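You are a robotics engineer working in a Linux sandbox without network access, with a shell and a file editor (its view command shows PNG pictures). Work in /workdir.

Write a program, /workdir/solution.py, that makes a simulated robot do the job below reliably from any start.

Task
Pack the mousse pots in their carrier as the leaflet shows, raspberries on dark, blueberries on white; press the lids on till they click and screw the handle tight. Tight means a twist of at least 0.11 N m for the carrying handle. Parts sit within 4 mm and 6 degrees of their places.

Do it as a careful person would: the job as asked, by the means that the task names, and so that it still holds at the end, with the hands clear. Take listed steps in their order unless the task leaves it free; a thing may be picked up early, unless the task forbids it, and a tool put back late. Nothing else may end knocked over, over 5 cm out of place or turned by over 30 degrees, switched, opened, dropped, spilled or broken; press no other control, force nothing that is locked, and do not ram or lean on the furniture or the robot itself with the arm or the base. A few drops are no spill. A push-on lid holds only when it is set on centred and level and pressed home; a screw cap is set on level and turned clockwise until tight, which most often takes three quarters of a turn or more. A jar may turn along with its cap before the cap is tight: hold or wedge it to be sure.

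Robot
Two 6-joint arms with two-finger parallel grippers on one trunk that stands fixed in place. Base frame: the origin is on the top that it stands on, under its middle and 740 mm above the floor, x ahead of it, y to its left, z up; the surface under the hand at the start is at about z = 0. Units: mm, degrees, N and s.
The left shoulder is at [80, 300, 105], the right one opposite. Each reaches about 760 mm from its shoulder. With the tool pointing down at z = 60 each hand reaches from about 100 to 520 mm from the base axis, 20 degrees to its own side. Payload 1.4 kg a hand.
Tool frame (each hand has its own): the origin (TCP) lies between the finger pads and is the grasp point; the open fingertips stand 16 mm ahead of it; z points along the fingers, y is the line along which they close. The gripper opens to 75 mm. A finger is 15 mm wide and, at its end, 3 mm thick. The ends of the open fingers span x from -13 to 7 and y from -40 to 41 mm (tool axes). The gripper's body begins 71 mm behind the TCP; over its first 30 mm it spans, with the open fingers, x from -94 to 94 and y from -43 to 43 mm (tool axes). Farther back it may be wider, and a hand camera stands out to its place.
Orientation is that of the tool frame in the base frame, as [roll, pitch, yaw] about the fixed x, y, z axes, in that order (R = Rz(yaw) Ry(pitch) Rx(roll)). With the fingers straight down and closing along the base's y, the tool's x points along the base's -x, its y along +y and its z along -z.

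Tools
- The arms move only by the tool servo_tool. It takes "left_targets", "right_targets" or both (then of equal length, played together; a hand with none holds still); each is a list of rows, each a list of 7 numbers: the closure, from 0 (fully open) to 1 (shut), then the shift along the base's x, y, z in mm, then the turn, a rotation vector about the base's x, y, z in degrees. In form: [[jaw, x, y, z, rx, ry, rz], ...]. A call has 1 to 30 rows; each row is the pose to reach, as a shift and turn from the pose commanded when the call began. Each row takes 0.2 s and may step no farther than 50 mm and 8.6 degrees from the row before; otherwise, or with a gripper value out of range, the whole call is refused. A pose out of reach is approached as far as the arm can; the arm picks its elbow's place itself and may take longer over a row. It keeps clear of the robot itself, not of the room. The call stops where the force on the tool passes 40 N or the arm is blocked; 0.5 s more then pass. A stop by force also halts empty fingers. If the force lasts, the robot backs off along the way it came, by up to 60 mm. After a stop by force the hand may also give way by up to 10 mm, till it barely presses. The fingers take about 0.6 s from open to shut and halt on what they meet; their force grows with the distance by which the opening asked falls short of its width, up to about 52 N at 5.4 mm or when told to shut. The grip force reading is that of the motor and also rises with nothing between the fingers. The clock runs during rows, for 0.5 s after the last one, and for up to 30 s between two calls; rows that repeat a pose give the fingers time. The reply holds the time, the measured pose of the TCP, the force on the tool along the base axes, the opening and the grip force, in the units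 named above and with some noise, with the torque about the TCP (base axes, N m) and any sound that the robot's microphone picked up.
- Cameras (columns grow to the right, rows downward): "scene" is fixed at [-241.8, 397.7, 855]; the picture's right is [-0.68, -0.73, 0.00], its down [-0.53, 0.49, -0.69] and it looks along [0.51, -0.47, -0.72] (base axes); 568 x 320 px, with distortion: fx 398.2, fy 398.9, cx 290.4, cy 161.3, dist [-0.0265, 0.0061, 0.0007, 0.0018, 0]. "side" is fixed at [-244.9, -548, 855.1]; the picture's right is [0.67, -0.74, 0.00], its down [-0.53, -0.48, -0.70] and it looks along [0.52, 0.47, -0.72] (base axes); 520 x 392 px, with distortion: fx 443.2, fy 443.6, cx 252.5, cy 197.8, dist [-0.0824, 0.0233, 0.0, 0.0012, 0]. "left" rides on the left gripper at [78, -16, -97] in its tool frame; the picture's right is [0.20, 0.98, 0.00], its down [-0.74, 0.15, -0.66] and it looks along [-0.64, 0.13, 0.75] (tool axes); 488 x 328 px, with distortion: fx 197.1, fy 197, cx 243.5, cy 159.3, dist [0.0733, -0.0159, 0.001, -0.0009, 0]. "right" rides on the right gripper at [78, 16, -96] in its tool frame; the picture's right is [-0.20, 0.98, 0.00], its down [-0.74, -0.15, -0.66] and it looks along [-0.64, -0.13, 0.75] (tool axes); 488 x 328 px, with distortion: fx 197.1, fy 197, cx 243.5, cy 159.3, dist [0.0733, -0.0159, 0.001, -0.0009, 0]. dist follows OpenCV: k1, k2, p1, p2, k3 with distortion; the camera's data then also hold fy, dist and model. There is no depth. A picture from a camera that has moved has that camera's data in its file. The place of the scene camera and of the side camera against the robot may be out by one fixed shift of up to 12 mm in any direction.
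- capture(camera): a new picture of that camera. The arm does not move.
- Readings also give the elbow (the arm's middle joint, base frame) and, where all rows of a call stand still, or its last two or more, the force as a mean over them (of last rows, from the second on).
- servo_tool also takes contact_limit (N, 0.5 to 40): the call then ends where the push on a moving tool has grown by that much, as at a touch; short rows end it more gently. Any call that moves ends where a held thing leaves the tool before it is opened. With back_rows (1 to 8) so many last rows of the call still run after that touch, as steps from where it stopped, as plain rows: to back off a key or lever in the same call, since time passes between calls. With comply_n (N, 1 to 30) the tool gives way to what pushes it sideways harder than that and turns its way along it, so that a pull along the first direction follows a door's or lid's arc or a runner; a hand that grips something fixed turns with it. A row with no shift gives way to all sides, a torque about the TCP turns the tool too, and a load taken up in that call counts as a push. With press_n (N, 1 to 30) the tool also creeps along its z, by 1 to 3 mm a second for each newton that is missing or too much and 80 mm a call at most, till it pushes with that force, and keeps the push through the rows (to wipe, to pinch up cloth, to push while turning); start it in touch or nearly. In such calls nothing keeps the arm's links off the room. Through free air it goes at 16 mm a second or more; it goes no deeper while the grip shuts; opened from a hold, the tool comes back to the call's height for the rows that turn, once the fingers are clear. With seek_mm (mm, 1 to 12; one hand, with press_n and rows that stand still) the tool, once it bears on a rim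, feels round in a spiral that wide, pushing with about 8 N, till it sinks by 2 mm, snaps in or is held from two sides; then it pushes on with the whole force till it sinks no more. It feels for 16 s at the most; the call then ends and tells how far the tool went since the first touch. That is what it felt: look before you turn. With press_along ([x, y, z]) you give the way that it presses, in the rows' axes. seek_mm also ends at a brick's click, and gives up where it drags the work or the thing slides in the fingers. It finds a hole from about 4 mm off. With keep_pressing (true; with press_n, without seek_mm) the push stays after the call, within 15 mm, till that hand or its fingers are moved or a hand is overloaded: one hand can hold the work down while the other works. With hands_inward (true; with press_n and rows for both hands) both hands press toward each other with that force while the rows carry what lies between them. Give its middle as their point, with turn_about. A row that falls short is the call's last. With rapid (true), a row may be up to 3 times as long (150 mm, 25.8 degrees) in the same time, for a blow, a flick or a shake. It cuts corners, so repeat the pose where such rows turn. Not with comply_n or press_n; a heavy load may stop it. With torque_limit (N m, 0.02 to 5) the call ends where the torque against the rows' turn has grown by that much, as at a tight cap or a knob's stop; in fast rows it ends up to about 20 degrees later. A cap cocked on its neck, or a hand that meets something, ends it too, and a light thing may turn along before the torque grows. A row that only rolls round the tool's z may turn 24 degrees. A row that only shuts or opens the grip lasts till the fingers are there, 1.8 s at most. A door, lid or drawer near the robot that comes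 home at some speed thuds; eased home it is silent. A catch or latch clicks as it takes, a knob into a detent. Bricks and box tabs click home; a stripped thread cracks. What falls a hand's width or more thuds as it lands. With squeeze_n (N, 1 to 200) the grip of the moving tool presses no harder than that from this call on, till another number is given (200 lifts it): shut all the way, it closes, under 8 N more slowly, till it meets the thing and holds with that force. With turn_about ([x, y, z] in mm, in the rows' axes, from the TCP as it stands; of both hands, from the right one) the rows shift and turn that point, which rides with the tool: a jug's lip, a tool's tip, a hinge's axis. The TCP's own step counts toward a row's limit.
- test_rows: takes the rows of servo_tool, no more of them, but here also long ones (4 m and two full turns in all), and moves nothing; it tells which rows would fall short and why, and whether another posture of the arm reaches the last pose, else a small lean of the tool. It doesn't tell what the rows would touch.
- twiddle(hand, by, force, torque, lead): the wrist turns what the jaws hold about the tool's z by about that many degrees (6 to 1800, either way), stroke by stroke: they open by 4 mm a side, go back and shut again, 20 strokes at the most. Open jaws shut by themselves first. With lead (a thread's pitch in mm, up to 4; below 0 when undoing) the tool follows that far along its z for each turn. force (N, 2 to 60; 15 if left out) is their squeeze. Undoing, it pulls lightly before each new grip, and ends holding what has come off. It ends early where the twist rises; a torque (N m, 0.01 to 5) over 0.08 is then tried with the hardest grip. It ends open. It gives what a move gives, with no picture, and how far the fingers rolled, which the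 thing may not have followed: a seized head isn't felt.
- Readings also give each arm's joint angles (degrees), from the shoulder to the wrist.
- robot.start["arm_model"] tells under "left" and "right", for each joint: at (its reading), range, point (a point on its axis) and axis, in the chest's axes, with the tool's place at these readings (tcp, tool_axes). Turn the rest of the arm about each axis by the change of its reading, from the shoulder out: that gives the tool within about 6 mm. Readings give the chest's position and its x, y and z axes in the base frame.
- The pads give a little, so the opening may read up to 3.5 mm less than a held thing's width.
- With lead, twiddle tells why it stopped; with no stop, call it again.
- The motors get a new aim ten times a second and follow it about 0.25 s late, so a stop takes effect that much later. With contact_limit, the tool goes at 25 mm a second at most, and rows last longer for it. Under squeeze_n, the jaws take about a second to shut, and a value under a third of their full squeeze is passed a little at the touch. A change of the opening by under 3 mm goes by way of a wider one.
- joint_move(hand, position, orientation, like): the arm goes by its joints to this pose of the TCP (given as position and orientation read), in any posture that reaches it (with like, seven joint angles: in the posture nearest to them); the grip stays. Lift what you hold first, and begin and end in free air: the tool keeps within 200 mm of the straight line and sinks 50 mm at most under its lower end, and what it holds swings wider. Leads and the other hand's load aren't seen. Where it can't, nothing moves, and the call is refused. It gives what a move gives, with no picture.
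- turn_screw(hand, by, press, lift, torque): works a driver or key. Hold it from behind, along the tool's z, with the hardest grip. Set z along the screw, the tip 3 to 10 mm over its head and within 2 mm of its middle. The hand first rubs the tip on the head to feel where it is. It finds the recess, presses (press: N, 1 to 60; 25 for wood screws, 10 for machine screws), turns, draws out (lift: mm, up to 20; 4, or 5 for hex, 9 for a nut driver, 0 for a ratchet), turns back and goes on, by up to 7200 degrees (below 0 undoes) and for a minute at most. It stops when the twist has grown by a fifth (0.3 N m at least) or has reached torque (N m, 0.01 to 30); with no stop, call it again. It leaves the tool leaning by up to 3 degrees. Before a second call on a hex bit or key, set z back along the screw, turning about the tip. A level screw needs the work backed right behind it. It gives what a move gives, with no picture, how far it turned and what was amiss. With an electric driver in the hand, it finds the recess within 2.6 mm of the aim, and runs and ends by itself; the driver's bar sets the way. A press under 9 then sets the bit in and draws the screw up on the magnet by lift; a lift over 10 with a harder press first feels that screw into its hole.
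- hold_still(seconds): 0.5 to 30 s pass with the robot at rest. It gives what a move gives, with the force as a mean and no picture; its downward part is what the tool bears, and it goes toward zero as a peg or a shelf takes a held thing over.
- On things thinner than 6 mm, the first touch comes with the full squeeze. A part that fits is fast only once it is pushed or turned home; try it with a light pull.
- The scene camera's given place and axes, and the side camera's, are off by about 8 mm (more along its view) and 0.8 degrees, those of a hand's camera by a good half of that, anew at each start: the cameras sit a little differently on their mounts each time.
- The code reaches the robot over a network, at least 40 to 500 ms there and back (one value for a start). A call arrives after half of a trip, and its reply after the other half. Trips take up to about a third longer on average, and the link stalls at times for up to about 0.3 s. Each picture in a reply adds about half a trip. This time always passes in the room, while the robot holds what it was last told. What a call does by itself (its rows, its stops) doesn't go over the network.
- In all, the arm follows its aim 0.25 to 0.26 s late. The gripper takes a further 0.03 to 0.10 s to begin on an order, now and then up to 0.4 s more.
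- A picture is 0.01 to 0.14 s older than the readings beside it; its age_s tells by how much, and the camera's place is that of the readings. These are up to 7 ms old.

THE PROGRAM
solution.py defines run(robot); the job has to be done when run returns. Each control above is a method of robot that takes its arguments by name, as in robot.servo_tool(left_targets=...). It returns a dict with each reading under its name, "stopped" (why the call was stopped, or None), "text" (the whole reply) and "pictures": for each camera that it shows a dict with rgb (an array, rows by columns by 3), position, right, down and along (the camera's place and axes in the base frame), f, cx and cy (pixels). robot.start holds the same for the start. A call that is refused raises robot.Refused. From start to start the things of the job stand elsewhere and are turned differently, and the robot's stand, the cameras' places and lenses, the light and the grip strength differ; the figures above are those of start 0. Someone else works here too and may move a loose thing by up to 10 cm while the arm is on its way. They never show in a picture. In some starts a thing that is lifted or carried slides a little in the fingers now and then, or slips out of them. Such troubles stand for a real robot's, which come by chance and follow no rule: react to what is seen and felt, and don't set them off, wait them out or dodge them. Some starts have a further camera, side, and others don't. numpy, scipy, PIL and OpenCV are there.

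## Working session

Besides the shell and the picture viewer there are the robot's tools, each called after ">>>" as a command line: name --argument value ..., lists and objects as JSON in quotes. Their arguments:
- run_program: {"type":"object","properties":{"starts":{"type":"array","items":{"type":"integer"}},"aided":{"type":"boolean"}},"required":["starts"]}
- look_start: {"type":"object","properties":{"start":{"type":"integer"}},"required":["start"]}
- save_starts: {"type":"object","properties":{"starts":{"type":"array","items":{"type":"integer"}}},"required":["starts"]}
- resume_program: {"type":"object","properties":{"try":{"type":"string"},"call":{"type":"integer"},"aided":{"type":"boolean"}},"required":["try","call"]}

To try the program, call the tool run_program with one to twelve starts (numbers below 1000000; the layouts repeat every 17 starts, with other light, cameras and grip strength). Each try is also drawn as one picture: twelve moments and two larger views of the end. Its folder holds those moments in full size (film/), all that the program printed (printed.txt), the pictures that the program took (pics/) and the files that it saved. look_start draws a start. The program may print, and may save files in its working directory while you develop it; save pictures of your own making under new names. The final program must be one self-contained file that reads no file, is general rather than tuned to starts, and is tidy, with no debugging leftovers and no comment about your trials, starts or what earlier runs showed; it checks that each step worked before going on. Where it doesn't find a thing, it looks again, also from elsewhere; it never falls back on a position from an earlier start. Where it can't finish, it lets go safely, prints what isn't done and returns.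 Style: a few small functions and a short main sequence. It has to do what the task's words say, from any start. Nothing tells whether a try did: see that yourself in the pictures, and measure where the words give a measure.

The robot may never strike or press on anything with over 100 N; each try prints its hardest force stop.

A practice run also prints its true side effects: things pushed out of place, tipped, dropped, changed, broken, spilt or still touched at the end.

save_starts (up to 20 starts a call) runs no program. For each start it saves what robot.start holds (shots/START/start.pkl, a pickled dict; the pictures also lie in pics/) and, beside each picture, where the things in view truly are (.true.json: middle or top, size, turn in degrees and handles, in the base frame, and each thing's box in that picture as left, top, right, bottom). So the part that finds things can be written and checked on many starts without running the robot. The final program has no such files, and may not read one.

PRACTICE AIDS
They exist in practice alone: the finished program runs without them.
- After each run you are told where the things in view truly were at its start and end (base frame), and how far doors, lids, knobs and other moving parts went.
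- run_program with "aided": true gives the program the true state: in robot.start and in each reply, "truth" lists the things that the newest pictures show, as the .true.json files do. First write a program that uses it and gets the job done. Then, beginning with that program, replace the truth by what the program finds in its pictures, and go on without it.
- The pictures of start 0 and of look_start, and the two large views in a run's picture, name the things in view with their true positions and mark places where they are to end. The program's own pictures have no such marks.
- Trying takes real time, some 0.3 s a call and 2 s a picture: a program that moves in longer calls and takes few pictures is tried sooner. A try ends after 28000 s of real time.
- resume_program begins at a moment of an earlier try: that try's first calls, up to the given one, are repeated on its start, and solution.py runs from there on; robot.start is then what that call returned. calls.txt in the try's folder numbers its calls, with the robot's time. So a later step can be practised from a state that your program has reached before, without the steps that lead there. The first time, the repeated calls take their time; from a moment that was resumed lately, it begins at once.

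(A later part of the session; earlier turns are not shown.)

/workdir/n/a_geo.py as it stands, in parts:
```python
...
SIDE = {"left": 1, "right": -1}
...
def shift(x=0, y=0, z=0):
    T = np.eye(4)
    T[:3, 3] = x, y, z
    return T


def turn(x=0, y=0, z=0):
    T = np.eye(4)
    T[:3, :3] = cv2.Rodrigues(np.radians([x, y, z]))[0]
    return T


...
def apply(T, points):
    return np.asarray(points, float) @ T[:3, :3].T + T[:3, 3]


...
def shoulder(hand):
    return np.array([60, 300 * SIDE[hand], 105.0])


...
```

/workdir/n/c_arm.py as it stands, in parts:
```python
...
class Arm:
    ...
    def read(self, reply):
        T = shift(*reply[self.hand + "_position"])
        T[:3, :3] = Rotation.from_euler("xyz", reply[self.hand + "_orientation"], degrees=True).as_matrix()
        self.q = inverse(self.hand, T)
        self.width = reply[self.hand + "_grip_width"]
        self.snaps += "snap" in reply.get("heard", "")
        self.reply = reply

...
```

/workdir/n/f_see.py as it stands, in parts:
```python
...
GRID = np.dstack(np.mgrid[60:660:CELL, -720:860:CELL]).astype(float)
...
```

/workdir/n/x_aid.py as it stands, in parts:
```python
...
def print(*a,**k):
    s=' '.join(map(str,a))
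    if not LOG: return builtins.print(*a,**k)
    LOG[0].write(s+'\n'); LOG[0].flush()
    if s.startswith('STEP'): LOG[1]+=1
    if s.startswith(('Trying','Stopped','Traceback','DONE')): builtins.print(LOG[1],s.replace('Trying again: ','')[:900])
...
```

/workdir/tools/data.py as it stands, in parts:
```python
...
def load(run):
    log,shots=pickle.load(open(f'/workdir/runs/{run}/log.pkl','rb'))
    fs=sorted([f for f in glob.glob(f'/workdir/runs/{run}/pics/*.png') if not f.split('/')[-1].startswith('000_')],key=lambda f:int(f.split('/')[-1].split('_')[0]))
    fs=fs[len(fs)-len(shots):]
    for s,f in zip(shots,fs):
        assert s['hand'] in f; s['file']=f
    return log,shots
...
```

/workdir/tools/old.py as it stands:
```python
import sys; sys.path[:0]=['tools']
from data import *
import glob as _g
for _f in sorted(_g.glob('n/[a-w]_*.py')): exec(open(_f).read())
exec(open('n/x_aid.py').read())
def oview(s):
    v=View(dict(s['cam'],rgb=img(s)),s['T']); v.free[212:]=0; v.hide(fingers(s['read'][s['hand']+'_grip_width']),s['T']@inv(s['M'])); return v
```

```bash
cd /workdir && cat n/i_do.py
```

```text
# ---------------------------------------------------------------- handling

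def seek(scene, arms, thing):
    """Looks from above till a thing is seen: where it was last, then ever farther off."""
    stops = np.array([[*product((170, 330, 490), range(-680, 851, 170), [CLEAR_HEIGHT])]])
    stops = sorted(stops[scene.clearance(stops) > 0][:, :2], key=lambda xy: norm(xy - thing.middle[:2]))
    stops, views = [thing.middle[:2]] * 2 + stops, []
    while stops and len(views) < 40:
        xy = stops.pop(0)
        new = look_at(arms, np.r_[xy, max(thing.middle[2], 0)], CLEAR_HEIGHT + 25, views)
        views += new
        scene.update(views[-2:])
        if new and thing.score > SURE:
            if norm(thing.middle[:2] - xy) < 40:
                return new
            stops.insert(0, thing.middle[:2])
    raise Trouble(f"a {thing.kind} can't be found")


def close_view(arms, thing, before):
    top = -bottom(thing.kind, DOWN @ thing.pose)
    return look_at(arms, thing.middle, top + 35, before)


def inspect(scene, arms, thing):
    """Finds a thing's pose; from close by and several sides unless it plainly stands upright."""
    views = seek(scene, arms, thing)
    for n in range(5):
        thing.pose, thing.score = recognise(views, thing.kind, thing.middle[:2], scene.levels(thing.kind, thing.middle[:2]))
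        note('seen', thing, views[-1])  #D
        if thing.score < SURE - 0.05:
            raise Trouble(f"what looked like a {thing.kind} is none")
        if n == 4 or tilt(thing.pose) < 3 and thing.score > 0.6 - 0.1 * n and "berry" not in thing.kind:
            break
        views += close_view(arms, thing, views)
    if "pot" in thing.kind and tilt(thing.pose) > 60:
        thing.pose = mouth_first(views[-4:], thing)
    if "berry" in thing.kind:
        thing.pose = berry_pose(views[-4:], thing)


def sight_seat(scene, views, seat):
    """Where these views show a place in the carrier, by the well, pot or stud there; the scene follows the carrier."""
    shape = scene.carrier_shape()
    seen, score = best_fit(views, shape, [scene.carrier], LEVEL)
    note_carrier(scene, seen, score, views[-1])  #D
    if score < SURE - 0.12:
        raise Trouble("the carrier is not where it was")
    scene.move_carrier(seen)
    T, s = fit(views, parts_at(shape[1:], seat[:2, 3]), seen, UPRIGHT, reaches=(4, 2, 2)); print(f'    local s{s:.2f}', (T @ seat)[:3, 3], (T - seen)[:3, 3])  #D
    return fit(views, parts_at(shape[1:], seat[:2, 3]), seen, UPRIGHT, reaches=(4, 2, 2))[0] @ seat


def review(scene, arms):
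    """Looks for the carrier from high up, in case it was moved."""
    views = []
    for _ in range(5):
        views += look_at(arms, scene.carrier[:3, 3], 220, views)
        if not views:
            break
        guess = find_carrier(views)
        guess = guess @ turn(z=90 * round(heading((inv(guess) @ scene.carrier)[:, 0]) / 90))
        seen, score = best_fit(views, scene.carrier_shape(), [scene.carrier, guess], LEVEL)
        note_carrier(scene, seen, score, views[-1])  #D
        if score > SURE:
            return scene.move_carrier(seen)
    raise Trouble("the carrier can't be found")


def release(arm, opening):
    """Opens the fingers and draws them away upward."""
    arm.held = None
    arm.grip(min(opening, 75))
    arm.line(lifted(arm.pose), 8)


def pick(move):
    arm, thing, kind = move.arm, move.thing, KINDS[move.thing.kind]
    arm.opening = move.opening
    arm.visit(lifted(thing.pose @ move.grasp))
    seen, thing.score = fit([arm.look()], SHAPES[thing.kind], thing.pose, UPRIGHT, reaches=(6, 3, 2, 2))
    if thing.score < SURE - 0.1:
        note('gone', thing, VIEWS[-1])  #D
        raise Trouble(f"the {thing.kind} is no longer where it was")
    thing.pose, grasp = seen, seen @ move.grasp
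    note('hover', thing, VIEWS[-1])  #D
    arm.align(lifted(grasp, 30))
    if arm.feel(grasp) < 7:
        arm.settle(grasp)
    say(arm, 'round', grasp)  #D
    if norm(arm.error(grasp)) < (3 if "berry" in thing.kind else 5):
        arm.grip(0, squeeze_n=kind.squeeze)
    say(arm, 'grip', grasp)  #D
    if abs(arm.width - kind.width) > 5:
        release(arm, move.opening)
        raise Trouble(f"the fingers missed the {thing.kind}")
    in_hand = inv(arm.pose) @ seen
    arm.held, arm.origin = thing, arm.pose
    arm.in_hand = shift(y=-apply(in_hand, (0, 0, kind.grip))[1]) @ in_hand
    thing.pose = arm.pose @ arm.in_hand; note('gripped', thing, arm.look())  #D
    arm.line(lifted(arm.pose), 15)


def check_grip(view):
    """Sees whether the held thing has slid down or swung between the fingers."""
    arm, thing = view.arm, view.arm.held
    axes = shift(*apply(thing.pose, (0, 0, KINDS[thing.kind].grip))) @ turn(z=heading(arm.pose[:, 1]) - 90)
    views, shape = [View(view.picture, view.pose, "pot" in thing.kind)], SHAPES[thing.kind]
    swing = 0.01 if "berry" in thing.kind else 8
    guesses = [axes @ shift(z=-drop) @ turn(y=swing * k) @ inv(axes) @ thing.pose for drop in (0, 6) for k in range(-2, 3)]
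    seen, score = best_fit(views, shape, guesses, (0.5, 0.1, 4, 0.3, swing / 2, 0.1), axes)
    still = fit(views, shape, thing.pose, [0.01] * 6, reaches=(4, 2, 2))[1]
    old = thing.pose  #D
    if score > max(still + KINDS[thing.kind].doubt, 0.5):
        thing.pose, arm.in_hand = seen, inv(arm.pose) @ seen
    note(f'held {score:.2f}/{still:.2f} {to_vector(inv(axes) @ seen @ inv(old) @ axes).round(1)}', thing, view)  #D


def insert(scene, move):
    """Eases the held thing into its place in the carrier; where it lands on the lip, it is tried a little aside."""
    arm, kind, seat = move.arm, KINDS[move.thing.kind], inv(scene.carrier) @ move.goal
    arm.visit(arm.raised(move.goal @ inv(arm.in_hand)))
    sight_seat(scene, [arm.look()], seat)
    snaps = arm.snaps
    for attempt in range(8):
        arm.line(lifted(scene.carrier @ seat @ inv(arm.in_hand)))
        view = arm.look()
        check_grip(view)
        goal = sight_seat(scene, [view], seat)
        target = shift(*apply(turn(z=137 * attempt), (attempt**0.5, 0, 0))) @ goal @ inv(arm.in_hand)
        arm.align(shift(z=kind.lip + 5) @ target)
        if arm.feel(shift(z=kind.lip - 6.5) @ target) < 4:
            say(arm, 'lip', target)  #D
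            arm.feel(shift(z=-kind.push) @ target)
            if kind.push < 0:
                arm.settle(shift(z=-kind.push) @ target)
            say(arm, 'down', target)  #D
            release(arm, LET_GO * arm.width)
            if move.thing.kind == "lid" and arm.snaps == snaps:
                press(arm, goal)
            return
        say(arm, 'MISS', target)  #D
    raise Trouble(f"the {move.thing.kind} doesn't go into its place")


def press(arm, lid):
    """Presses on the middle of a lid with shut fingers till it clicks."""
    snaps, T = arm.snaps, arm.pose
    on_top = shift(*apply(lid, (0, 0, 32)) - apply(T, FINGERTIP)) @ T
    arm.grip(0)
    arm.align(shift(z=5) @ on_top)
    for force in (10, 18):
        if arm.snaps == snaps:
            arm.feel(shift(z=-2 * force) @ on_top, force)
            say(arm, 'press', on_top)  #D
    arm.line(T, 15)
    if arm.snaps == snaps:
        raise Trouble("a lid doesn't click")


def set_down(arm, T):
    arm.visit(lifted(T))
    arm.align(shift(z=8) @ T)
    arm.feel(T)
    say(arm, 'set', T)  #D
    release(arm, LET_GO * arm.width)


def put_back(arms):
    for arm in arms:
        if arm.held:
            set_down(arm, arm.origin)


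def check_seat(scene, arms, move, seat):
    """Looks whether a thing sits in its place; berries, which nothing guides, from several sides."""
    thing, views = move.thing, [move.arm.look()]
    for _ in range(2 * ("berry" in thing.kind)):
        views += close_view(arms, thing, views)
    thing.pose, thing.score = best_fit(views, SHAPES[thing.kind], [scene.carrier @ seat], UPRIGHT)
    for v in views: note('seat', thing, v)  #D
    for view in views:
        view.hide(SHAPES[thing.kind], thing.pose)
    off = norm((thing.pose - sight_seat(scene, views, seat))[:2, 3])
    print(f'    off {off:.1f}', true_off(views[-1], thing, move.arm))  #D
    if thing.score < SURE - 0.1 or off > (3 if "berry" in thing.kind else 6):
        raise Trouble(f"the {thing.kind} doesn't sit in its place")
    thing.seat, thing.score = seat, 1


def pack(scene, arms, kind, place):
    """Brings a thing of a kind to its place in the carrier, by way of a free spot if it has to be gripped anew."""
    seat = shift(*place, KINDS[kind].seat)
    thing = max((thing for thing in scene.things if thing.kind == kind and thing.seat is None), key=lambda thing: thing.score)
    failures = 0
    for _ in range(12):
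        try:
            put_back(arms)
            if failures:
                review(scene, arms)
            inspect(scene, arms, thing)
            move = plan(scene, arms, thing, seat, failures)
            pick(move)
            if move.final:
                insert(scene, move)
                return check_seat(scene, arms, move, seat)
            set_down(move.arm, move.goal @ inv(move.arm.in_hand))
        except Trouble as trouble:
            print(f"Trying again: {trouble}.")
            failures += 1
    raise Trouble(f"a {kind} could not be packed")


def stroke_for(scene, arms, handle):
    """The arm and the tool's poses for the longest easy clockwise stroke on the handle."""
    kind, strokes = KINDS["handle"], []
    for arm, lean in product(arms, range(0, 45, 5)):
        grasp = tool((0, 0, kind.grip + 2), 0, lean) @ shift(z=-kind.depth)
        poses = [scene.carrier @ spin @ grasp for spin in SPINS[::-1]] * 2
        costs = efforts(arm, poses, kind.width + 20, handle, rise=0)
        for i, n in product(range(len(SPINS)), range(4, 17, 2)):
            cost = costs[i:i + n + 1].max() - n
            if cost < np.inf and margin(arm.joints_for(lifted(poses[i + n // 2]))) > 2:
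                strokes.append((cost, arm, poses[i:i + n + 1]))
    for _, arm, poses in sorted(strokes, key=lambda stroke: stroke[0])[:200]:
        middle = poses[len(poses) // 2]
        if arm.reaches(lifted(middle), poses[0]) and arm.reaches(lifted(middle), poses[-1]):
            print(' stroke', arm.hand, len(poses), round(tilt(DOWN @ middle)), arm.joints_for(poses[0]).round(), arm.joints_for(poses[-1]).round())  #D
            return arm, poses
    raise Trouble("there is no way to turn the handle")


def screw(scene, arms):
    """Turns the handle stroke by stroke, with a grip that slips before it does harm, till the twist stays high."""
    kind = KINDS["handle"]
    arm, poses = stroke_for(scene, arms, scene.things[-1])
    middle = len(poses) // 2
    arm.opening = kind.width + 20
    arm.visit(lifted(poses[middle]))
    back = inv(scene.carrier)
    moved = sight_seat(scene, [arm.look()], np.eye(4)) @ back
    free, pressed = (between([arm.joints_for(shift(z=z) @ moved @ T) for T in poses], 2) for z in (0, -3))
    arm.feel(moved @ poses[middle])
    at, tight, turned = 2 * middle, 0, 0
    while tight < 4 and turned < 2200:
        arm.follow(free[at - 1::-1])
        arm.settle(arm.pose_at(free[0]))
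        arm.grip(0, squeeze_n=24)
        if abs(arm.width - kind.width) > 5:
            break
        at, lead, log = 1, arm.aim - free[0], []
        while tight < 4 and at < len(pressed):
            rows = pressed[at:at + (1 if tight else 3)]
            arm.command(rows + lead / 2)
            twist = arm.reply[arm.hand + "_torque"][2]
            tight = tight + 1 + (twist > 0.3) if twist > 0.18 else 0
            at, turned = at + len(rows), turned + 5 * len(rows)
            log.append(arm.reply[arm.hand + "_torque"][2])  #D
        say(arm, f'stroke {turned} {log}', arm.pose_at(free[at - 1]))  #D
        arm.grip(kind.width + 16)
    arm.follow(free[np.linspace(at - 1, 2 * middle, abs(at - 1 - 2 * middle) + 1, dtype=int)])
    arm.line(lifted(arm.pose), 15)
    if tight < 4:
        raise Trouble("the handle doesn't get tight")


# ---------------------------------------------------------------- the job

LEAFLET = [*product(["dark pot"], WELLS[2:]), *product(["white pot"], WELLS[:2]), *product(["raspberry"], WELLS[2:]),
           *product(["blueberry"], WELLS[:2]), *product(["lid"], WELLS), ("handle", (0, 0))]


def retry(step, *arguments):
    for _ in range(2):
        try:
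            return step(*arguments)
        except Trouble as trouble:
            print(f"Trying again: {trouble}.")
    return step(*arguments)


def stand_back(arms):
    put_back(arms)
    for arm in arms:
        arm.park()


def run(robot):
    robot = Spy(robot)  #D
    arms, to_do = [Arm(robot, hand) for hand in SIDE], list(LEAFLET)
    arms[0].other, arms[1].other = arms[::-1]
    try:
        scene = retry(get_bearings, arms)
        note_scene(scene)  #D
        while to_do:
            print('STEP', to_do[0], robot.n)  #D
            pack(scene, arms, *to_do[0])
            to_do.pop(0)
        print('STEP screw')  #D
        retry(screw, scene, arms)
        print('DONE')  #D
    except Trouble as trouble:
        print(f"Stopped: {trouble}. Not done:", *(f"{kind}," for kind, _ in to_do), "tightening the handle.")
    except Exception:  #D
        import traceback; print(traceback.format_exc())  #D
    dump(robot, arms)  #D
    try:
        retry(stand_back, arms)
    except Trouble as trouble:
        print(f"The arms stay where they are: {trouble}.")
```

```bash
cd /workdir && cat tools/sub.py lg && for s in 0 1 5 7 10 13 15 16; do echo "== $s"; awk '/STEP \(.lid/{p=1} /STEP \(.handle/{p=0} p' runs/022_start$s/log.txt | grep -E "plan|down|press" | cut -c1-130 | sed 's/ room.*tip/ tip/' ; done 2>&1 | head -100
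```

```text
def sub(f,a,b):
    s=open(f).read(); assert s.count(a)==1,(f,a,s.count(a)); open(f,'w').write(s.replace(a,b))
def block(f,start,end,new):
    s=open(f).read(); i=s.index(start); j=s.index(end,i+1) if end else len(s); open(f,'w').write(s[:i]+new+s[j:])
#!/bin/sh
# lg RUN FROM_STEP_INDEX TO : condensed log of steps
f=runs/$1/log.txt; [ -f $f ] || f=runs/$1/printed.txt
awk -v a=$2 -v b=${3:-$2} '/^STEP/{n++} n>=a && n<=b' $f | grep -v "${HIDE:-carrier s\| entry \| round }" | sed 's/ hand out of reach, approached as far as the arm can//; s/snaps 0//; s/  */ /g' | awk '!/ seen | seat /{if(l)print l; l=""; print; next} {l=$0}' | awk '/!/{if(p++>1)next; print; next} {p=0; print}' | cut -c1-${W:-150}
== 0
 plan right cost 1.8 lean 20 tip 0 n 6 [-16.  35.  80.  47.   5.  -9.] [ 61.  -7. 118.  50. 
  #1325 t1469 down [-0.9  0.6 -0.1 -0.6 -0.1  0.2] F [-0.5, -0.1, 0.0] w 52.4 snaps 1
 plan right cost 2.2 lean 20 tip 0 n 6 [ 4. 30. 88. 44. -0.  7.] [ 32. -19. 128.  53.   0
  #1370 t1518 down [-0.1 -0.2  0.1 -0.6  0.4 -0. ] F [-1.1, -1.4, 0.9] w 52.4 snaps 2
 plan right cost 2.4 lean 15 tip 0 n 10 [-21.  -5. 130.  44.   9. -29.] [ 42.   4. 107.  55.
  #1409 t1562 down [ 1.   1.1  2.7 -0.7  0.5  0.3] F [-1.4, -0.5, -0.3] w 52.6 snaps 3
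 plan right cost 2.3 lean 20 tip 0 n 8 [23. 36. 77. 48.  1.  4.] [ 57. -29. 134.  57.   2
  #1459 t1616 down [-1.6 -0.1  0.4 -0.1  0.2  0.1] F [-0.6, -1.5, 1.6] w 52.4 snaps 4
== 1
 plan right cost 2.2 lean 20 tip 0 n 8 [15. 23. 97. 39. -2. -0.] [52. 20. 87. 52. -0. -4.]
  #824 t1013 down [-1.4  0.7  0.2 -0.1  0.3 -0.1] F [-0.7, 0.4, -1.3] w 52.5 snaps 1
 plan right cost 1.6 lean 20 tip 0 n 16 [ 60.  -5. 130.  34.  -0.  -4.] [33. 24. 83. 53. -0.
  #871 t1063 down [ 1.8  1.9  3.4  1.4 -1.8  0. ] F [-0.7, -0.9, -0.3] w 52.4 snaps 2
 plan right cost 2.5 lean 20 tip 0 n 11 [-13. -24. 144.  42.  -9.  20.] [43. 37. 62. 60. -0.
  #936 t1116 down [ 0.1  0.2  0.2 -0.  -0.5  0.2] F [0.5, 0.4, -0.3] w 52.1 snaps 3
 plan right cost 2.6 lean 10 tip 0 n 9 [  9.  14. 109.  49.   6. -44.] [41. 15. 94. 61. -2. 
  #979 t1163 down [-2.2 -1.3 -0.6  0.1  0.3  0.4] F [-0.3, -0.3, -0.2] w 52.6 snaps 4
== 5
 plan right cost 13.5 lean 35 tip 0 n 12 [ 24.  53.  56.  44.  18. -30.] [50. 31. 91. 27. -5
 plan left cost 2.4 lean 15 tip 0 n 11 [-33.  28.  90.  52.   3. -13.] [ -7. -33. 135.  68. 
  #887 t1059 down [-0.8  0.1 -1.3 -0.  -0.1  0.1] F [0.2, -0.2, 4.8] w 52.7 snaps 1
 plan left cost 2.2 lean 20 tip 0 n 6 [-7. 31. 86. 48. -1.  1.] [-29. -11. 122.  54.  -0.  -
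  #931 t1110 down [ 0.2 -0.6 -0.3 -0.3 -0.3 -0. ] F [0.3, 0.2, -0.3] w 52.4 snaps 2
 plan left cost 2.7 lean 5 tip 0 n 34 [-76.  16. 108.  48.  27. -34.] [ -8.   0. 112.  68.  
  #1003 t1218 down [-1.8  1.1  1.5  0.   0.4 -0.2] F [-1.4, 0.4, 0.3] w 52.6 snaps 3
 plan left cost 2.5 lean 20 tip 0 n 15 [-47.  42.  68.  54.  -0.  -1.] [-42. -32. 135.  62. 
  #1049 t1272 down [ 1.  -1.2 -1.8  0.1  0.  -0.1] F [-0.9, 0.5, -0.5] w 52.4 snaps 4
== 7
 plan right cost 2.3 lean 15 tip 0 n 9 [35. 34. 79. 50. -2.  5.] [ 59.  -4. 114.  53.  -0.  
  #641 t862 down [ 0.1 -1.   1.2 -0.4  0.2 -0. ] F [0.2, -0.9, -0.1] w 52.5 snaps 1
 plan right cost 2.9 lean 40 tip 0 n 6 [ -5.  38.  76.  45.   7. -14.] [ 29. -20. 135.  2
  #716 t958 down [0.8 2.2 1.5 0.3 0.2 0.1] F [-0.1, 0.6, 0.3] w 52.2 snaps 1
  #724 t971 press [ 8.1  5.3  4.2  2.4 -3.5  0.2] F [0.0, 0.4, 0.6] w 0.0 snaps 2
 plan right cost 2.2 lean 20 tip 0 n 7 [ 20.  30.  87.  42.   2. -10.] [ 47.   8. 103.  48. 
  #763 t1011 down [ 0.3 -1.5  1.3  0.2 -0.2 -0.2] F [0.2, -0.9, 0.5] w 52.4 snaps 3
 plan right cost 2.2 lean 10 tip 0 n 8 [-24.  16. 106.  57. -11.  92.] [ 41. -12. 121.  5
  #930 t1272 down [ 1.1  0.8 -0.5  0.2 -0.5  0.1] F [-0.5, -0.8, -2.1] w 52.5 snaps 4
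== 10
 plan right cost 1.6 lean 15 tip 0 n 9 [-25.  13. 110.  40.   3.  -6.] [ 50.  10. 100.  53. 
  #814 t1392 down [ 0.6 -0.9  0.3 -0.1  0.2 -0.1] F [-0.8, 0.1, -0.1] w 52.5 snaps 1
 plan right cost 2.0 lean 15 tip 0 n 9 [ -9.  13. 110.  40.   3.  -4.] [26. 12. 97. 53.  
  #859 t1456 down [ 0.6 -0.  -0.6 -0.1  0.3  0.2] F [-0.3, 0.5, -1.3] w 52.5 snaps 2
 plan right cost 2.8 lean 20 tip 0 n 6 [ 15. -12. 135.  41.  17. -46.] [39. 19. 88. 50.  1. 
  #898 t1512 down [ 0.2 -1.3  0.2 -0.3  0.4 -0. ] F [-1.3, -0.3, -0.9] w 52.2 snaps 3
 plan right cost 1.9 lean 15 tip 0 n 8 [-20.  29.  87.  46.   3.  -3.] [ 36.  -6. 116.  5
  #938 t1572 down [-0.3 -1.2  0.8 -0.2  0.3 -0.1] F [-0.6, -0.3, -0.3] w 52.5 snaps 4
== 13
 plan right cost 2.2 lean 20 tip 0 n 8 [-11.  21. 100.  37.  -3.   3.] [37. 31. 72. 55. -2. 
  ! #817 heard: snap | hardest press of base, trunk or arm so far: 43 N | stops so far: 2 | stopped in row 7 (right hand): touch
  ! #818 hardest press of base, trunk or arm so far: 43 N | stops so far: 2 | stopped in row 5 (right hand): touch
  #819 t1074 down [ 0.1 -0.1  0.4  0.6 -0.8  0. ] F [-0.1, 0.6, 0.2] w 52.5 snaps 1
 plan right cost 3.2 lean 0 tip 0 n 10 [-44. -43. 153.  51.  14. -48.] [28. 22. 85. 71. -
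  ! #895 heard: snap | hardest press of base, trunk or arm so far: 43 N | stops so far: 2 | stopped in row 4 (right hand): touch
  ! #896 hardest press of base, trunk or arm so far: 43 N | stops so far: 2 | stopped in row 4 (right hand): touch
  #897 t1178 down [-0.  -1.2  1.1 -0.5  0.4 -0.1] F [-0.4, 0.3, -0.4] w 52.5 snaps 2
 plan right cost 2.2 lean 20 tip 0 n 8 [  2.  -3. 128.  33.  -2.   2.] [25. 24. 83. 51. -
  ! #936 heard: snap | hardest press of base, trunk or arm so far: 43 N | stops so far: 2 | stopped in row 5 (right hand): touch
  ! #937 hardest press of base, trunk or arm so far: 43 N | stops so far: 2 | stopped in row 4 (right hand): touch
  #938 t1221 down [ 0.8  0.4 -0.5 -0.2  0.1 -0.1] F [-0.7, -1.3, -2.0] w 52.5 snaps 3
 plan right cost 2.1 lean 15 tip 0 n 8 [  7. -24. 143.  45.  -6.  18.] [43. 16. 93. 54. -0. 
  ! #994 heard: snap | hardest press of base, trunk or arm so far: 43 N | stops so far: 2 | stopped in row 4 (right hand): touch
  ! #995 hardest press of base, trunk or arm so far: 43 N | stops so far: 2 | stopped in row 4 (right hand): touch
  #996 t1269 down [ 0.6  0.2 -0.2 -0.3  0.2 -0.1] F [-1.2, -0.7, -1.6] w 52.5 snaps 4
== 15
 plan right cost 2.0 lean 20 tip 0 n 8 [  3.  29.  89.  41.   8. -23.] [62. 28. 75. 53. -1. 
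  #1277 t1801 down [-0.5  0.4  1.6  0.1  0.1  0.2] F [-1.1, 0.2, -1.3] w 52.2 snaps 1
 plan right cost 1.7 lean 20 tip 0 n 9 [ -1.   9. 115.  33.  -2.   4.] [43. 24. 81. 51.  2. 
  #1323 t1861 down [ 0.6  1.1  0.1 -0.6  0.4  0.1] F [-0.7, -0.5, -1.2] w 52.5 snaps 2
 plan right cost 2.6 lean 25 tip 0 n 14 [ 23.  -4. 130.  26.   0.  -0.] [52. 37. 63. 52. -1.
  #1371 t1920 down [-0.5  0.3  1.   1.  -1.   0.5] F [-1.5, -0.3, -1.1] w 52.5 snaps 3
 plan right cost 2.2 lean 20 tip 0 n 18 [ 73.  19. 101.  40. -11.  36.] [ 54.  10. 100.  47.
  #1416 t1975 down [-0.2  3.6  1.3  0.5 -0.1  0. ] F [0.1, -0.1, -2.6] w 52.2 snaps 4
== 16
 plan right cost 2.2 lean 15 tip 0 n 7 [14. 26. 92. 45. -3. 12.] [54. 15. 93. 54. -1.  4.]
  #961 t1285 down [ 0.3 -1.8 -0.1 -0.3  0.5  0.1] F [-0.7, 0.3, -0.8] w 52.2 snaps 1
 plan right cost 2.3 lean 15 tip 0 n 5 [24. 35. 77. 50.  1. -5.] [31. 16. 92. 54. -1.  2.
  #1009 t1339 down [-0.8 -0.6 -1.  -0.  -0.2  0.2] F [-0.7, -0.2, -1.1] w 52.6 snaps 2
 plan right cost 2.1 lean 15 tip 0 n 12 [ 33. -23. 142.  45.   7. -28.] [43. 30. 72. 60. -1.
  #1051 t1389 down [-0.8 -0.8  0.1 -0.4  0.5  0.1] F [-1.1, -1.2, -0.9] w 52.3 snaps 3
 plan right cost 2.1 lean 15 tip 0 n 9 [ 13.  -3. 127.  38.   1.  -6.] [ 42.  -1. 111.  5
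  #1093 t1437 down [ 0.2 -1.1 -0.8 -0.6  0.5  0.2] F [-0.6, -0.2, 1.4] w 52.6 snaps 4
```

```bash
cd /workdir && export OMP_NUM_THREADS=1 OPENBLAS_NUM_THREADS=1 && cat tools/ds.py | head -50; cat > tools/o1.py <<'E'
import sys,pickle,glob,re
exec(''.join(open(f).read() for f in sorted(glob.glob('n/[a-w]_*.py'))))
np.set_printoptions(suppress=True,linewidth=200,precision=0)
def pts(hand,q):
    a=np.radians([q[1],q[1]+q[2]-90,q[1]+q[2]])
    st=np.c_[np.sin(a),0*a,np.cos(a)]*np.array([[264],[60],[245]])
    return apply(shift(*shoulder(hand))@turn(z=q[0])@shift(20),np.cumsum(st,0))
for r in sorted(glob.glob('runs/022_*')+glob.glob('runs/025_*')):
    try: C=pickle.load(open(r+'/calls.pkl','rb')); D=pickle.load(open(r+'/data.pkl','rb'))
    except Exception as e: continue
    room=D['room'].astype('f4'); wall=GRID[0,:,1][(room[0]<0)&(GRID[0,:,1]>300)]; wall=wall[0] if len(wall) else None
    rows=[]; hard=0
    for i,c in enumerate(C):
        if not c or 'left_joint angles' not in c[2]: continue
        m=re.search(r'hardest press of base, trunk or arm so far: (\d+)',c[2]['text']); h=int(m.group(1)) if m else 0
        for hand in SIDE:
            q=np.array(c[2][hand+'_joint angles']); P=pts(hand,q)
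            rows.append((i,hand,q,P,h>hard or 'leant' in c[2]['text']))
        hard=h
    L=[x for x in rows if x[1]=='left']
    b=max((x for x in L if not x[4]),key=lambda x:x[3][:2,1].max()-1000*(x[3][0,0]>60))
    m=min(rows,key=lambda x:x[3][:2,0].min())
    print(r[5:],'wall',wall,'max y',b[0],b[3][:2].ravel(),'| min x',m[0],m[1],m[3][:2].ravel())
    for x in L:
        if x[4]: print('    LEAN',x[0],x[2],x[3][:2].ravel())
E
python3 tools/o1.py
```

```text
from old import *
import warnings; warnings.simplefilter('ignore')
def load2(run,align=True,upto=None):
    d=pickle.load(open(f'runs/{run}/data.pkl','rb')); arms={}
    for x in d['arms']: a=Arm.__new__(Arm); a.__dict__.update(x); arms[a.hand]=a
    fs=sorted([f for f in glob.glob(f'runs/{run}/pics/*.png') if '/000_' not in f],key=lambda f:int(f.split('/')[-1].split('_')[0]))
    G=np.eye(4)
    if 'carrier' not in d: d['carrier']=[s for s in d['views'] if s['state']][0]['state']['carrier']
    if align and d.get('truth'): G=shift(*(tpose(things(d['truth'],'carrier')[0])-d['carrier'])[:3,3])
    V=[]
    for s,f in list(zip(d['views'],fs))[:upto]:
        a=arms[s['hand']]; assert s['hand'] in f; P=G@a.pose_at(s['q'])
        v=View(dict(s['lens'],rgb=cv2.imread(f)[...,::-1].copy()),P@a.mount); v.free[212:]=0; v.hide(fingers(s['width']),P)
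        v.arm=a; v.q=s['q']; v.tool=P; v.truth=s['truth']; v.tag=s['tag']; v.state=s.get('state'); v.G=G; v.n=s['n']; v.file=f; v.width=s['width']; V.append(v)
    T={}
    for v in V[2:24]:
        for t in v.truth or []: T[(t['name'],tuple(np.round(np.array(t['centre'])/8)))]=t
    d['all']=list(T.values()); return V,arms,d
SURVEYS=[f'014_start{n}' for n in(17,18,19,20,22,23,25,26,28,30,31,32)]
def show(v,k=1,g=.75): return cv2.resize((((v.picture['rgb']/255.)**g)*255).astype('u1'),None,fx=k,fy=k,interpolation=cv2.INTER_CUBIC)
def crop(v,c,mm,size=200,shapes=(),text=''):
    u=v.pixels(np.array(c,float)); k=size/(mm*197/max(apply(inv(v.pose),c)[2],30))
    im=cv2.warpAffine(show(v),np.array([[-k,0,size/2+u[0]*k],[0,-k,size/2+u[1]*k]]),(size,size),flags=cv2.INTER_CUBIC)
    for (sh,T),col in zip(shapes,[(0,255,0),(255,0,255),(0,255,255)]*9):
        for p in v.contours(sh,T)[1]: cv2.circle(im,tuple(np.round(size/2-(p-u)*k).astype(int).tolist()),0 if size<250 else 1,col,-1)
    cv2.putText(im,text,(2,12),0,.42,(255,255,0)); return im
022_start0 wall 548.0 max y 1151 [-116.  323.  280. -155.  328.  235.] | min x 1152 left [-116.  322.  280. -156.  327.  235.]
022_start1 wall 548.0 max y 732 [-16. 314. 350. -71. 324. 328.] | min x 156 left [-104.  307.  294. -147.  309.  252.]
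022_start10 wall 500.0 max y 633 [-13. 302. 352. -69. 304. 331.] | min x 332 left [ -63.  279.  326. -113.  270.  293.]
022_start13 wall 496.0 max y 308 [-108.  304.  290. -150.  306.  247.] | min x 307 left [-108.  304.  290. -150.  305.  247.]
    LEAN 347 [ 41. -41.   0. 118.  85.  94.  11.] [-57. 200. 304. -91. 170. 264.]
    LEAN 348 [ 41. -41.   0. 118.  85.  92.  10.] [-56. 200. 304. -90. 170. 265.]
    LEAN 354 [ 41. -42.   0. 138.  66. 102.  36.] [-59. 197. 301. -93. 168. 260.]
    LEAN 355 [ 41. -42.   0. 138.  66. 102.  36.] [-59. 197. 301. -93. 168. 261.]
    LEAN 357 [ 40. -42.   0. 142.  63. 101.  35.] [-60. 197. 300. -94. 168. 259.]
    LEAN 358 [ 40. -43.   0. 142.  63. 102.  35.] [-61. 197. 299. -94. 168. 259.]
    LEAN 359 [ 40. -43.   0. 142.  63. 101.  34.] [-61. 197. 299. -95. 169. 258.]
    LEAN 360 [ 40. -43.   0. 142.  63. 101.  35.] [-61. 197. 299. -95. 169. 258.]
    LEAN 361 [ 40. -43.   0. 142.  63. 101.  34.] [-61. 197. 299. -95. 169. 258.]
    LEAN 362 [ 40. -43.   0. 142.  63. 101.  35.] [-61. 197. 299. -95. 169. 258.]
    LEAN 363 [ 40. -42.   0. 143.  63. 100.  35.] [-61. 198. 300. -94. 169. 259.]
    LEAN 364 [ 40. -43.   0. 149.  57. 102.  36.] [-62. 197. 298. -95. 168. 258.]
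    LEAN 365 [ 40. -43.   0. 149.  57. 102.  35.] [-62. 196. 298. -95. 168. 257.]
    LEAN 366 [ 40. -43.   0. 149.  56. 101.  35.] [-62. 196. 298. -96. 168. 257.]
    LEAN 367 [ 40. -43.   0. 149.  56. 101.  35.] [-62. 196. 298. -95. 167. 257.]
    LEAN 368 [ 40. -43.   0. 149.  56. 101.  35.] [-62. 196. 297. -95. 167. 256.]
    LEAN 369 [ 40. -43.   0. 149.  56. 101.  35.] [-62. 196. 297. -95. 167. 256.]
    LEAN 370 [ 41. -43.   0. 149.  56. 102.  36.] [-62. 195. 297. -95. 167. 256.]
    LEAN 371 [ 41. -43.   0. 149.  56. 102.  36.] [-62. 195. 297. -95. 167. 256.]
    LEAN 373 [ 40. -42.   0. 139.  65. 101.  35.] [-62. 199. 300. -96. 171. 259.]
    LEAN 375 [ 38. -38.   0. 110.  84. 101.  34.] [-51. 212. 313. -89. 182. 276.]
022_start15 wall 652.0 max y 119 [  2. 363. 347. -35. 404. 323.] | min x 529 left [-142.  368.  229. -169.  377.  176.]
022_start16 wall 552.0 max y 634 [ -86.  358.  301. -127.  375.  260.] | min x 636 left [-106.  358.  282. -144.  371.  237.]
022_start5 wall 836.0 max y 661 [  9. 402. 332. -14. 448. 302.] | min x 244 left [ -88.  292.  308. -135.  290.  270.]
022_start7 wall 552.0 max y 114 [ -91.  354.  298. -132.  368.  257.] | min x 114 left [ -91.  354.  298. -132.  368.  257.]
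025_start36 wall 552.0 max y 130 [ 27. 314. 363. -27. 337. 350.] | min x 8 right [ -29. -300.  346.  -83. -300.  321.]
025_start40 wall 656.0 max y 131 [-13. 301. 352. -69. 302. 331.] | min x 9 right [ -29. -300.  345.  -84. -300.  320.]
025_start42 wall 548.0 max y 3 [-28. 300. 346. -83. 301. 321.] | min x 3 left [-28. 300. 346. -83. 301. 321.]
025_start43 wall 648.0 max y 408 [-35. 359. 334. -80. 386. 304.] | min x 185 left [-105.  277.  292. -147.  271.  250.]
025_start45 wall 544.0 max y 169 [ 27. 312. 363. -28. 331. 351.] | min x 174 left [ -70.  291.  322. -119.  288.  288.]
025_start48 wall 548.0 max y 81 [ -9. 301. 354. -65. 302. 333.] | min x 3 left [-28. 300. 346. -83. 300. 321.]
```

```bash
cd /workdir && export OMP_NUM_THREADS=1 OPENBLAS_NUM_THREADS=1 && sed -i "s/q=np.array(c\[2\]\[hand+'_joint angles'\]);/j=c[2][hand+'_joint angles']; q=np.array([-j[0],j[1],j[3]]);/" tools/o1.py && python3 tools/o1.py | grep -v "^025" | awk '!/LEAN/ || NR%2==1' ; grep -i -h "leant" runs/022_start13/*.txt | head -3 | cut -c1-300; ls runs/022_start13 runs/022_start13/film
```

```text
022_start0 wall 548.0 max y 626 [ 57. 422. 327.  57. 431. 387.] | min x 1116 left [-103.  319.  294. -120.  321.  351.]
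022_start1 wall 548.0 max y 537 [ -7. 361. 345. -10. 364. 405.] | min x 156 left [-104.  293.  294. -121.  292.  352.]
022_start10 wall 500.0 max y 226 [ 36. 378. 349.  42. 359. 405.] | min x 332 left [-63. 321. 326. -72. 323. 385.]
022_start13 wall 496.0 max y 349 [-56. 400. 304. -66. 409. 363.] | min x 307 left [-108.  296.  290. -126.  296.  347.]
    LEAN 347 [-41. -41. 118.] [-57. 400. 304. -67. 409. 362.]
    LEAN 354 [-41. -42. 138.] [-59. 403. 301. -54. 399. 360.]
    LEAN 357 [-40. -42. 142.] [-60. 403. 300. -53. 396. 359.]
    LEAN 359 [-40. -43. 142.] [-61. 403. 299. -54. 396. 358.]
    LEAN 361 [-40. -43. 142.] [-61. 403. 299. -54. 396. 358.]
    LEAN 363 [-40. -42. 143.] [-61. 402. 300. -52. 395. 359.]
    LEAN 365 [-40. -43. 149.] [-62. 404. 298. -49. 393. 356.]
    LEAN 367 [-40. -43. 149.] [-62. 404. 298. -49. 393. 355.]
    LEAN 369 [-40. -43. 149.] [-62. 404. 297. -50. 394. 355.]
    LEAN 371 [-41. -43. 149.] [-62. 405. 297. -50. 394. 355.]
    LEAN 375 [-38. -38. 110.] [-51. 388. 313. -66. 400. 370.]
022_start15 wall 652.0 max y 553 [-73. 394. 295. -87. 404. 352.] | min x 529 left [-142.  232.  229. -172.  222.  280.]
022_start16 wall 552.0 max y 304 [ 41. 390. 344.  40. 395. 404.] | min x 636 left [-106.  242.  282.  -98.  245.  341.]
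022_start5 wall 836.0 max y 1046 [-31. 382. 327. -22. 374. 386.] | min x 244 left [ -88.  308.  308. -106.  308.  366.]
022_start7 wall 552.0 max y 193 [ 44. 325. 364.  44. 325. 424.] | min x 114 left [ -91.  246.  298. -106.  241.  356.]
  ! #347 the left forearm leant on something, up to 20 N
  ! #348 the left forearm leant on something, up to 41 N | hardest press of base, trunk or arm so far: 41 N | stops so far: 1 | stopped in row 1 (left hand): the arm was blocked (forearm on something outside);
  ! #354 the left forearm leant on something, up to 14 N | hardest press of base, trunk or arm so far: 41 N | stops so far: 1
runs/022_start13:
calls.pkl
calls.txt
data.pkl
film
film.png
log.txt
pics
printed.txt
solution.py

runs/022_start13/film:
00_0s.png
01_33s.png
02_87s.png
03_135s.png
04_250s.png
05_349s.png
06_535s.png
07_740s.png
08_913s.png
09_1071s.png
10_1318s.png
11_1530s.png
```

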